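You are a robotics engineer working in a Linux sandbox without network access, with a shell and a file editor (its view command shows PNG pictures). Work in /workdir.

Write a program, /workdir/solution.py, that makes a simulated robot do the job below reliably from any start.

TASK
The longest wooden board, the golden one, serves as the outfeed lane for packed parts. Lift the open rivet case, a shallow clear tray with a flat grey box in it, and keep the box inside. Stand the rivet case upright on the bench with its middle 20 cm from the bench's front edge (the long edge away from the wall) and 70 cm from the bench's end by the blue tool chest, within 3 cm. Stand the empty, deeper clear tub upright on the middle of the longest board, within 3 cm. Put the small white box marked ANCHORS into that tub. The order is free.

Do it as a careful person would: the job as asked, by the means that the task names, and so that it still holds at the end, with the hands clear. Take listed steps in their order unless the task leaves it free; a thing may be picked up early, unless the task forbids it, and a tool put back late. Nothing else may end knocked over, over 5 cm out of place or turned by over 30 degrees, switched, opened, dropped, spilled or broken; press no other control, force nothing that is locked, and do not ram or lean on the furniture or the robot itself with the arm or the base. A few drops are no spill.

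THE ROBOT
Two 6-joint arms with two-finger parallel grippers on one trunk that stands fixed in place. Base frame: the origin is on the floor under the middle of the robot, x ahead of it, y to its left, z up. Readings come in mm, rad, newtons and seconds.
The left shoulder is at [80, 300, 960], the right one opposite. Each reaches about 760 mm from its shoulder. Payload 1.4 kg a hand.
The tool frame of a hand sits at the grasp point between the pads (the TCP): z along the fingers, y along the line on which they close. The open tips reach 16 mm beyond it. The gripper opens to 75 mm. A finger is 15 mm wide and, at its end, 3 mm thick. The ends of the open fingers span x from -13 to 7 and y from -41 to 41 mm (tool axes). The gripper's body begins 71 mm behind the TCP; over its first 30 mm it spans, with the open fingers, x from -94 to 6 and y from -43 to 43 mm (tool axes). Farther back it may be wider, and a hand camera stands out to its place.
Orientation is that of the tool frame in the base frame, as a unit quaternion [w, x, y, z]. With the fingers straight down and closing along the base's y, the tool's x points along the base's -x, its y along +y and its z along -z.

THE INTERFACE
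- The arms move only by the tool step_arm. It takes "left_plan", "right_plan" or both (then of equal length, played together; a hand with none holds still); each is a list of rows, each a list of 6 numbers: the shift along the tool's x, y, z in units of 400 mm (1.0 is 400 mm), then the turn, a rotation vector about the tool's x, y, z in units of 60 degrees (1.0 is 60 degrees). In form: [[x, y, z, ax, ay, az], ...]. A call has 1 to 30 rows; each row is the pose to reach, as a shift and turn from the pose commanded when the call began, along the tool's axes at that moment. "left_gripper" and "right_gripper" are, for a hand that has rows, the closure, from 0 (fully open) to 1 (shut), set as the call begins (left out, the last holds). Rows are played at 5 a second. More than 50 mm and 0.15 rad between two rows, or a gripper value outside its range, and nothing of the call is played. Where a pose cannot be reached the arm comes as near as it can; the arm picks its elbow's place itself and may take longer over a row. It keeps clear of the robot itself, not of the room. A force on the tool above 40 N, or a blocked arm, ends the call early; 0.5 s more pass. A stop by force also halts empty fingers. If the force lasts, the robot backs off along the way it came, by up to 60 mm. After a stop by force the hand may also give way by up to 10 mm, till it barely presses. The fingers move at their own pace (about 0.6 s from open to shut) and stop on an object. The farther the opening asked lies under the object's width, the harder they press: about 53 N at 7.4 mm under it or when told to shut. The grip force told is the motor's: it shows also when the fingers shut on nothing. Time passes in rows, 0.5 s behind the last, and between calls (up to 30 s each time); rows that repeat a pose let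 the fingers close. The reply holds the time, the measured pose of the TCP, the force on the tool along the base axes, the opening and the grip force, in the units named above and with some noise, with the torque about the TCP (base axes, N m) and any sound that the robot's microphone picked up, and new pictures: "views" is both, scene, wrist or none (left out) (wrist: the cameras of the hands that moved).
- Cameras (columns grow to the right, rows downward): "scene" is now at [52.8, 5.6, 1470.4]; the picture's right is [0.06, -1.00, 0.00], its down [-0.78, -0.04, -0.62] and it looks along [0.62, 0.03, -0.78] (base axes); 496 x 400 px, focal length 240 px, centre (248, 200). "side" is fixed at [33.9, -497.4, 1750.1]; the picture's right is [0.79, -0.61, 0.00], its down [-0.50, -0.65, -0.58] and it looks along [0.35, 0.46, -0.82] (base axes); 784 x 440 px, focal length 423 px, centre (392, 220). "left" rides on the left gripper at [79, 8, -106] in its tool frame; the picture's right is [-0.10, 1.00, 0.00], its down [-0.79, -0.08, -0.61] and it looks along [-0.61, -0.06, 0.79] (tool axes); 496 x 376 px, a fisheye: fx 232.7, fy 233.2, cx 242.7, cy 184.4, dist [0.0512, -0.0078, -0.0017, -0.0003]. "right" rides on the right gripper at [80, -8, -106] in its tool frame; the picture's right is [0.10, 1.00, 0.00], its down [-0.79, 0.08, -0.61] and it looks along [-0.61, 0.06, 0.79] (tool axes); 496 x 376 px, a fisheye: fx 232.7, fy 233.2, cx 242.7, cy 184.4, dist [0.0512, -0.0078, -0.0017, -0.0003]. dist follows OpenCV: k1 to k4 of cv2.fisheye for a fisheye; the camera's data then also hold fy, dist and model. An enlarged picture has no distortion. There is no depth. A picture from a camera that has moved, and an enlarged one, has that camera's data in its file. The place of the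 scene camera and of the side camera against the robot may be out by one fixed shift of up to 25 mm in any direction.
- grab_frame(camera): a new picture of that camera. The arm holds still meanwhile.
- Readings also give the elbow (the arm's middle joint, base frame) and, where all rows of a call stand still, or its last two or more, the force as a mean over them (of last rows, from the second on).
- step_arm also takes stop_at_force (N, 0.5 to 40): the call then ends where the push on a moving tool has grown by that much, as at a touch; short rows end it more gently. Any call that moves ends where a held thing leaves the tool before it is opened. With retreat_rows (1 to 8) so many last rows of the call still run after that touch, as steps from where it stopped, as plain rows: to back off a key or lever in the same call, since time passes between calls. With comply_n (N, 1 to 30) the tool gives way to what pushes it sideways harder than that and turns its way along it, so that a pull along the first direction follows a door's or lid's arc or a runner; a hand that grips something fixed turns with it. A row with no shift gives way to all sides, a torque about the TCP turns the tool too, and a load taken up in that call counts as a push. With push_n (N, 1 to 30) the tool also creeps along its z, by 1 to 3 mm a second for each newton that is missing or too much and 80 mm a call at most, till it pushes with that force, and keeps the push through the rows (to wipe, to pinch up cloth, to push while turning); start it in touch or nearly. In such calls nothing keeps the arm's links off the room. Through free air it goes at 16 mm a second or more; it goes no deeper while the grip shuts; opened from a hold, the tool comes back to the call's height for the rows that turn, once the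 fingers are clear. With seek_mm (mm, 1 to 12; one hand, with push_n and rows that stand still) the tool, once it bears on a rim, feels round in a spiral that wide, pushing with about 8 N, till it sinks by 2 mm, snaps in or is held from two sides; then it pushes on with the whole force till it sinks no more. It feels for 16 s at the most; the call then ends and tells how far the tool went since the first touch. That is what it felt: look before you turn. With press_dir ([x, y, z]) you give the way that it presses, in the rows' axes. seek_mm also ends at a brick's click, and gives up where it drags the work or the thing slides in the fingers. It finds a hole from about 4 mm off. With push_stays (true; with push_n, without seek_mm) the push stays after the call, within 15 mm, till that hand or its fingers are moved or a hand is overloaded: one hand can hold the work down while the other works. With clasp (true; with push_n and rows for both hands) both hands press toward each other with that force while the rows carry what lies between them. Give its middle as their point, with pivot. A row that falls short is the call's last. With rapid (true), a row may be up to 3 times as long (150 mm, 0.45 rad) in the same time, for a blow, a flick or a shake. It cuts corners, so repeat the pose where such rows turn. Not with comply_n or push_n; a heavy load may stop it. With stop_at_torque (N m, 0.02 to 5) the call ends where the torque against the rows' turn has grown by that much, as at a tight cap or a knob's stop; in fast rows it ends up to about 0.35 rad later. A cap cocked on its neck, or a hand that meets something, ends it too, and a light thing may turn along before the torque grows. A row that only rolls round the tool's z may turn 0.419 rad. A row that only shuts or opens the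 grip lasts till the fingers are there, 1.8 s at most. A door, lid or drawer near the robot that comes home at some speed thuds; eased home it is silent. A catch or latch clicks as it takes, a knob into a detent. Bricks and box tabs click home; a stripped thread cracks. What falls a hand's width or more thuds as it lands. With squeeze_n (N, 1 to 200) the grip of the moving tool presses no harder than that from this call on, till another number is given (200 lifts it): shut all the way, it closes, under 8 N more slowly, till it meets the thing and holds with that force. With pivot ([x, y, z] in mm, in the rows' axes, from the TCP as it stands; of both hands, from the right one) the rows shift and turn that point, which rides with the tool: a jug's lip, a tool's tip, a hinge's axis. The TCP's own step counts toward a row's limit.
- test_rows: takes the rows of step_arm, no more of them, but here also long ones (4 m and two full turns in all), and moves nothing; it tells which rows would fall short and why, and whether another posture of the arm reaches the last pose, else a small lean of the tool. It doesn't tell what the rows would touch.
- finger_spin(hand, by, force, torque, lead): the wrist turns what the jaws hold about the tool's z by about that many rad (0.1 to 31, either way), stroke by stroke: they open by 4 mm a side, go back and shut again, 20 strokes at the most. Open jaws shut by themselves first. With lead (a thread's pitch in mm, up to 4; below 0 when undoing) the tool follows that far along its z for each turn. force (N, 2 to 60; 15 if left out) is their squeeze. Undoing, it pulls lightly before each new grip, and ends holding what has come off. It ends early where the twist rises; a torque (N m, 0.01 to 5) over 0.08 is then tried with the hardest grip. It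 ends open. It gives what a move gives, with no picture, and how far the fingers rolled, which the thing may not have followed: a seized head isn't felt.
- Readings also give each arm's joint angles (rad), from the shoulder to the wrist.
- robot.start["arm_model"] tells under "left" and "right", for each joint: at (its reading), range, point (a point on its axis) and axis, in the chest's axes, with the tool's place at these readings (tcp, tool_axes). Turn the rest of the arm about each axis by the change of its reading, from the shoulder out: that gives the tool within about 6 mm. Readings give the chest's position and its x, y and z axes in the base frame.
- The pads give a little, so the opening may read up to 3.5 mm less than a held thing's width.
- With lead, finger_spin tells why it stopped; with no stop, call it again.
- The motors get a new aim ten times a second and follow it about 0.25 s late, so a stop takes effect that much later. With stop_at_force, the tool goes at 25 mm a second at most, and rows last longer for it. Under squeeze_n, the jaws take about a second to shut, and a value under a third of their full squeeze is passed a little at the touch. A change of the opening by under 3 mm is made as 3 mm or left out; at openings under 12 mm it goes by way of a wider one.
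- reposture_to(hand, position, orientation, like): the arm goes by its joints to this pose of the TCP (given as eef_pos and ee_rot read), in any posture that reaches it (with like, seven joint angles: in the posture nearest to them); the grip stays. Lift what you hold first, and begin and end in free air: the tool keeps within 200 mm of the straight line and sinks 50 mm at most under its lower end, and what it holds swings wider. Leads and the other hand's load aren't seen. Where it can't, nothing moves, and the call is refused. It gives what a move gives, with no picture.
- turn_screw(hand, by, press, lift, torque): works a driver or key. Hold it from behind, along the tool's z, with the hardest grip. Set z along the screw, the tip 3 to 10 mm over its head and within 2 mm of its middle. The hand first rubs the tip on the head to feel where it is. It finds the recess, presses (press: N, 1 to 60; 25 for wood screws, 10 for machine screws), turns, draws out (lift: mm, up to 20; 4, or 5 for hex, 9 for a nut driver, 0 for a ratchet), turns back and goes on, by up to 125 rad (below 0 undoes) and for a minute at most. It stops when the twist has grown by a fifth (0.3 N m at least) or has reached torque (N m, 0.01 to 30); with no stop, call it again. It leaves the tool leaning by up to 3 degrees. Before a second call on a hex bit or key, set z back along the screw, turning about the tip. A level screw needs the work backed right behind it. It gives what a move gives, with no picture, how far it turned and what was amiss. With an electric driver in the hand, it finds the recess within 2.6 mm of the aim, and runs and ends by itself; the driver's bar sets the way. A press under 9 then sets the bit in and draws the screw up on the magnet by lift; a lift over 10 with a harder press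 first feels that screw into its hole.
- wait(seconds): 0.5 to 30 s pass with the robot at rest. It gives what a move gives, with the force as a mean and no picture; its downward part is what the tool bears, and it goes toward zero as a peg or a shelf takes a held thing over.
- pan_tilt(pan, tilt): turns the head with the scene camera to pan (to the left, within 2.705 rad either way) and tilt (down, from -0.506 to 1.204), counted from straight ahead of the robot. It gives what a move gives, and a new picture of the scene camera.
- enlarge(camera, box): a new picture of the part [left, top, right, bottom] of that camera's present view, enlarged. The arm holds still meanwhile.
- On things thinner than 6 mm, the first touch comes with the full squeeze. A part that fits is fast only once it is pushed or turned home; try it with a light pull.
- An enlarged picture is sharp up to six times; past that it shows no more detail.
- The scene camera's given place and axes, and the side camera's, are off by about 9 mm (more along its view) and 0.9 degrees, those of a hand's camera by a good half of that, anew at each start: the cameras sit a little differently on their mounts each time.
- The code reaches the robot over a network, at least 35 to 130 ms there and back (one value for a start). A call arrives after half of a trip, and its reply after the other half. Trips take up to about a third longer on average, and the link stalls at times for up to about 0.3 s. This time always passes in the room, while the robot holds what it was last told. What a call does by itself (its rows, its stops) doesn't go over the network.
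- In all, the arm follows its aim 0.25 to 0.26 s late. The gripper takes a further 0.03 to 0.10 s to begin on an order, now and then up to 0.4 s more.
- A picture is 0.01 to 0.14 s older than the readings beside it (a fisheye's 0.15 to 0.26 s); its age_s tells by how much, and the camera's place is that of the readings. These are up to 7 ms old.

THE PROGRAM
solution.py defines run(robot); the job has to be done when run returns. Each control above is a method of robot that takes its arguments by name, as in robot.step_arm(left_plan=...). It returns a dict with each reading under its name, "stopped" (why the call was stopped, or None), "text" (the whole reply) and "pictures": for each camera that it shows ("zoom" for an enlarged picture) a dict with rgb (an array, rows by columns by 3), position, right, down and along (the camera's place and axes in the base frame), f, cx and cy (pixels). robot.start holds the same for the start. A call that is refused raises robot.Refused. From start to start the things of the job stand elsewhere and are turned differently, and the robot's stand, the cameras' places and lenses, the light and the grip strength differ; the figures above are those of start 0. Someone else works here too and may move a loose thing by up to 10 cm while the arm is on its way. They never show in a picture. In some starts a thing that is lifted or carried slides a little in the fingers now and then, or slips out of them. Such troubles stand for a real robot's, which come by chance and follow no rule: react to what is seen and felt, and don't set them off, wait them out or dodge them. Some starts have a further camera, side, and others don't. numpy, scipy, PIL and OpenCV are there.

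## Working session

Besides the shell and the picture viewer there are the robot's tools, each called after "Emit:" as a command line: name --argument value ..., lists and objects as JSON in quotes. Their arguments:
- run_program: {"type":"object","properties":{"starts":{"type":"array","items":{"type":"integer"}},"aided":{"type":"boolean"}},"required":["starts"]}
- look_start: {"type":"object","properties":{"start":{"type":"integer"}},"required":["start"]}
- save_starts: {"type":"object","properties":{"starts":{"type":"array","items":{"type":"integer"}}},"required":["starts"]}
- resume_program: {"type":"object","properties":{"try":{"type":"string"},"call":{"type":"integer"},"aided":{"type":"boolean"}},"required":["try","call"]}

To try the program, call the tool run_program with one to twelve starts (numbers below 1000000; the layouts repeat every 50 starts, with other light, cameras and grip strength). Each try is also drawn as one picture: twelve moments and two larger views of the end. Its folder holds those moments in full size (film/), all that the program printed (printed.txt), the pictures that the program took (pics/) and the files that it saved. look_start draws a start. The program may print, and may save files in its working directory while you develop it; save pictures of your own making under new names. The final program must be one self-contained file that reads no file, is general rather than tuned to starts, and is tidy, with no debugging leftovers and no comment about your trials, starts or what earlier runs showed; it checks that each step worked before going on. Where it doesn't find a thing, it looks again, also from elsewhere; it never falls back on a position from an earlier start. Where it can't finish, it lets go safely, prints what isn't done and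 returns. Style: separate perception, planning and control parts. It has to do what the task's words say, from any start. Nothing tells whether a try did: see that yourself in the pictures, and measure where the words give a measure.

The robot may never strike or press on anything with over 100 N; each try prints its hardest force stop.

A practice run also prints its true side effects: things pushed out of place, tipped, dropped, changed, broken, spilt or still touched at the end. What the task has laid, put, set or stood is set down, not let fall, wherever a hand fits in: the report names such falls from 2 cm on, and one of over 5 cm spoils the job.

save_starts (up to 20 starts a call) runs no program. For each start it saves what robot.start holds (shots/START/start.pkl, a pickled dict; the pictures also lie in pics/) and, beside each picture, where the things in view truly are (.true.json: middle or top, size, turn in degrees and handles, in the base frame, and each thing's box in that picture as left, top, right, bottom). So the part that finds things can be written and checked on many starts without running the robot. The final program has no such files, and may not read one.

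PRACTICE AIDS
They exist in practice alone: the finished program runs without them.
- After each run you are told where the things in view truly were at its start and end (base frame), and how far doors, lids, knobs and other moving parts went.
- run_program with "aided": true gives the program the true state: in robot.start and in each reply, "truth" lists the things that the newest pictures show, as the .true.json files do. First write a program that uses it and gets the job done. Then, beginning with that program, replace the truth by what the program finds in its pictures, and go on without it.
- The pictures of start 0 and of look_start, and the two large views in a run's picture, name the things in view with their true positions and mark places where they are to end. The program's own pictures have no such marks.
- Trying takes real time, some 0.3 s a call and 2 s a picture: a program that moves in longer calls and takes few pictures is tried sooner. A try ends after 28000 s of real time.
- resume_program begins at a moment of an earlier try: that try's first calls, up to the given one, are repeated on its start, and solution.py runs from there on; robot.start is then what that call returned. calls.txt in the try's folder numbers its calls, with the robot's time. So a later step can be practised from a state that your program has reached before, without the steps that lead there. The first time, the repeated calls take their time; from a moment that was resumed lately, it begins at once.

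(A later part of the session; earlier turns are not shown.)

View /tmp/a.png

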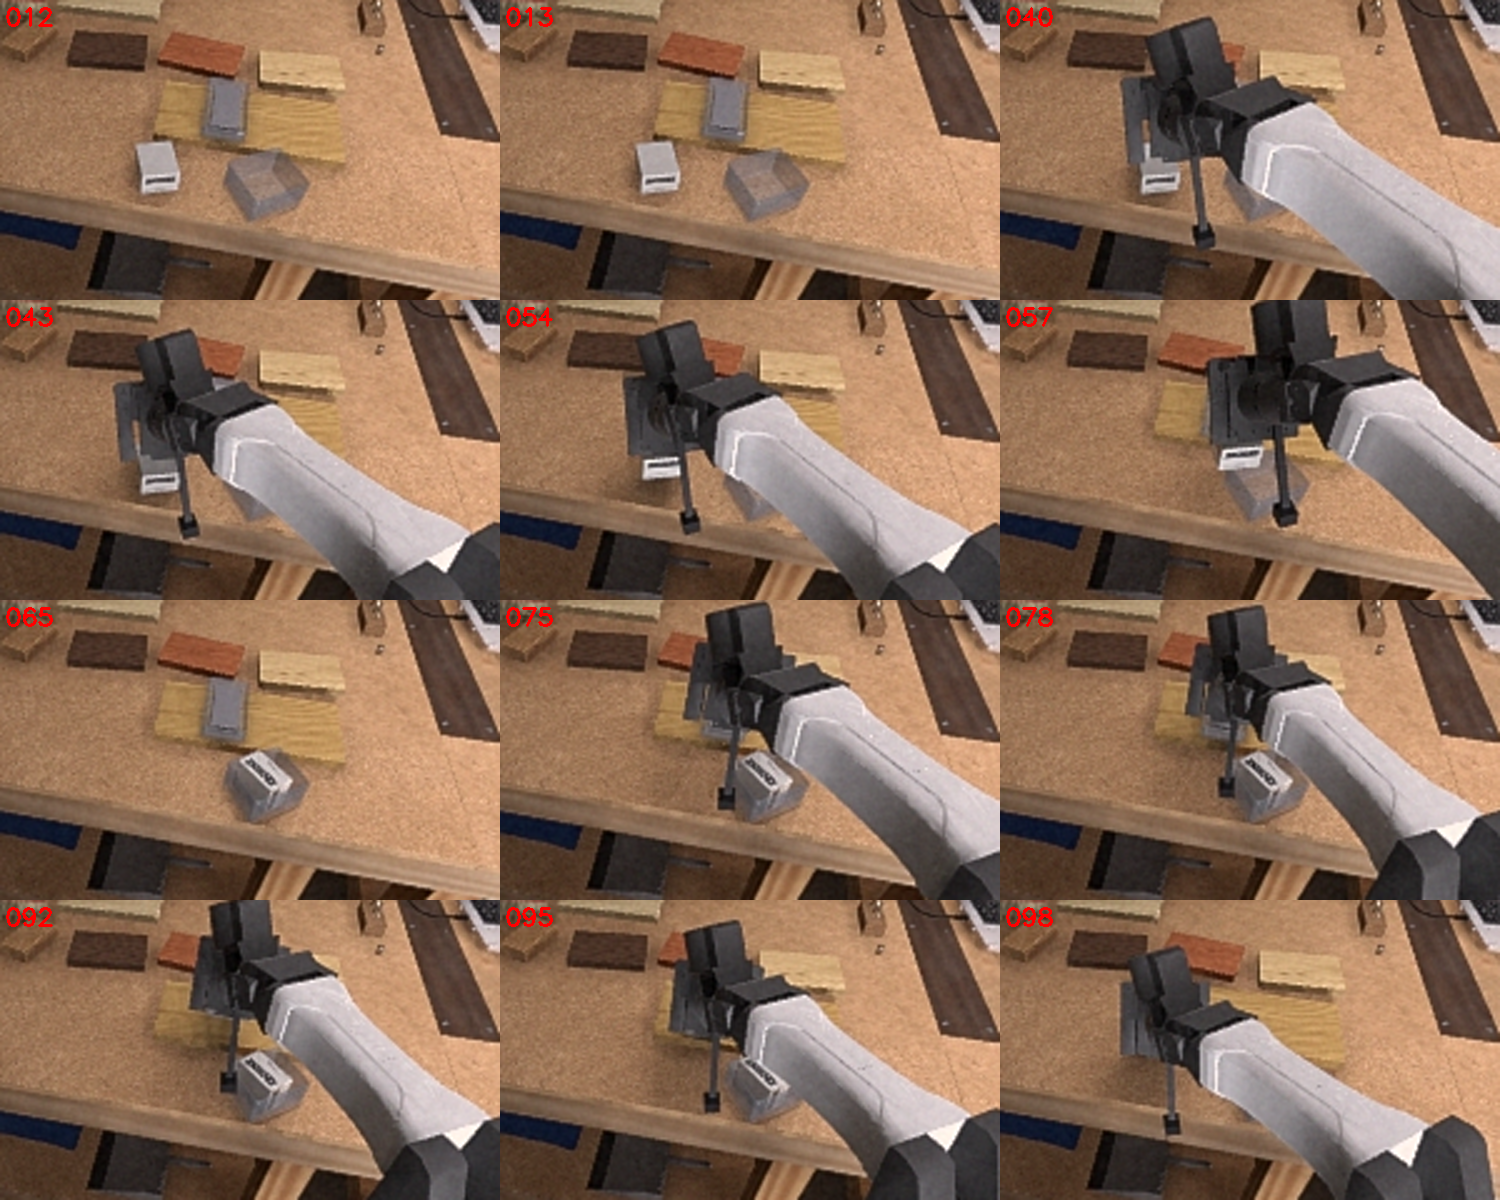

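```bash
cd /workdir && md5sum solution.py old/final_v3.py && python3 -m py_compile solution.py && echo compiles && grep -nE "open\(|pickle|truth|imwrite|imread|\.save\(" solution.py; wc -l solution.py
```

```text
4da3190bf8604b963ed055c0ceab50c1  solution.py
4da3190bf8604b963ed055c0ceab50c1  old/final_v3.py
compiles
1900 solution.py
```

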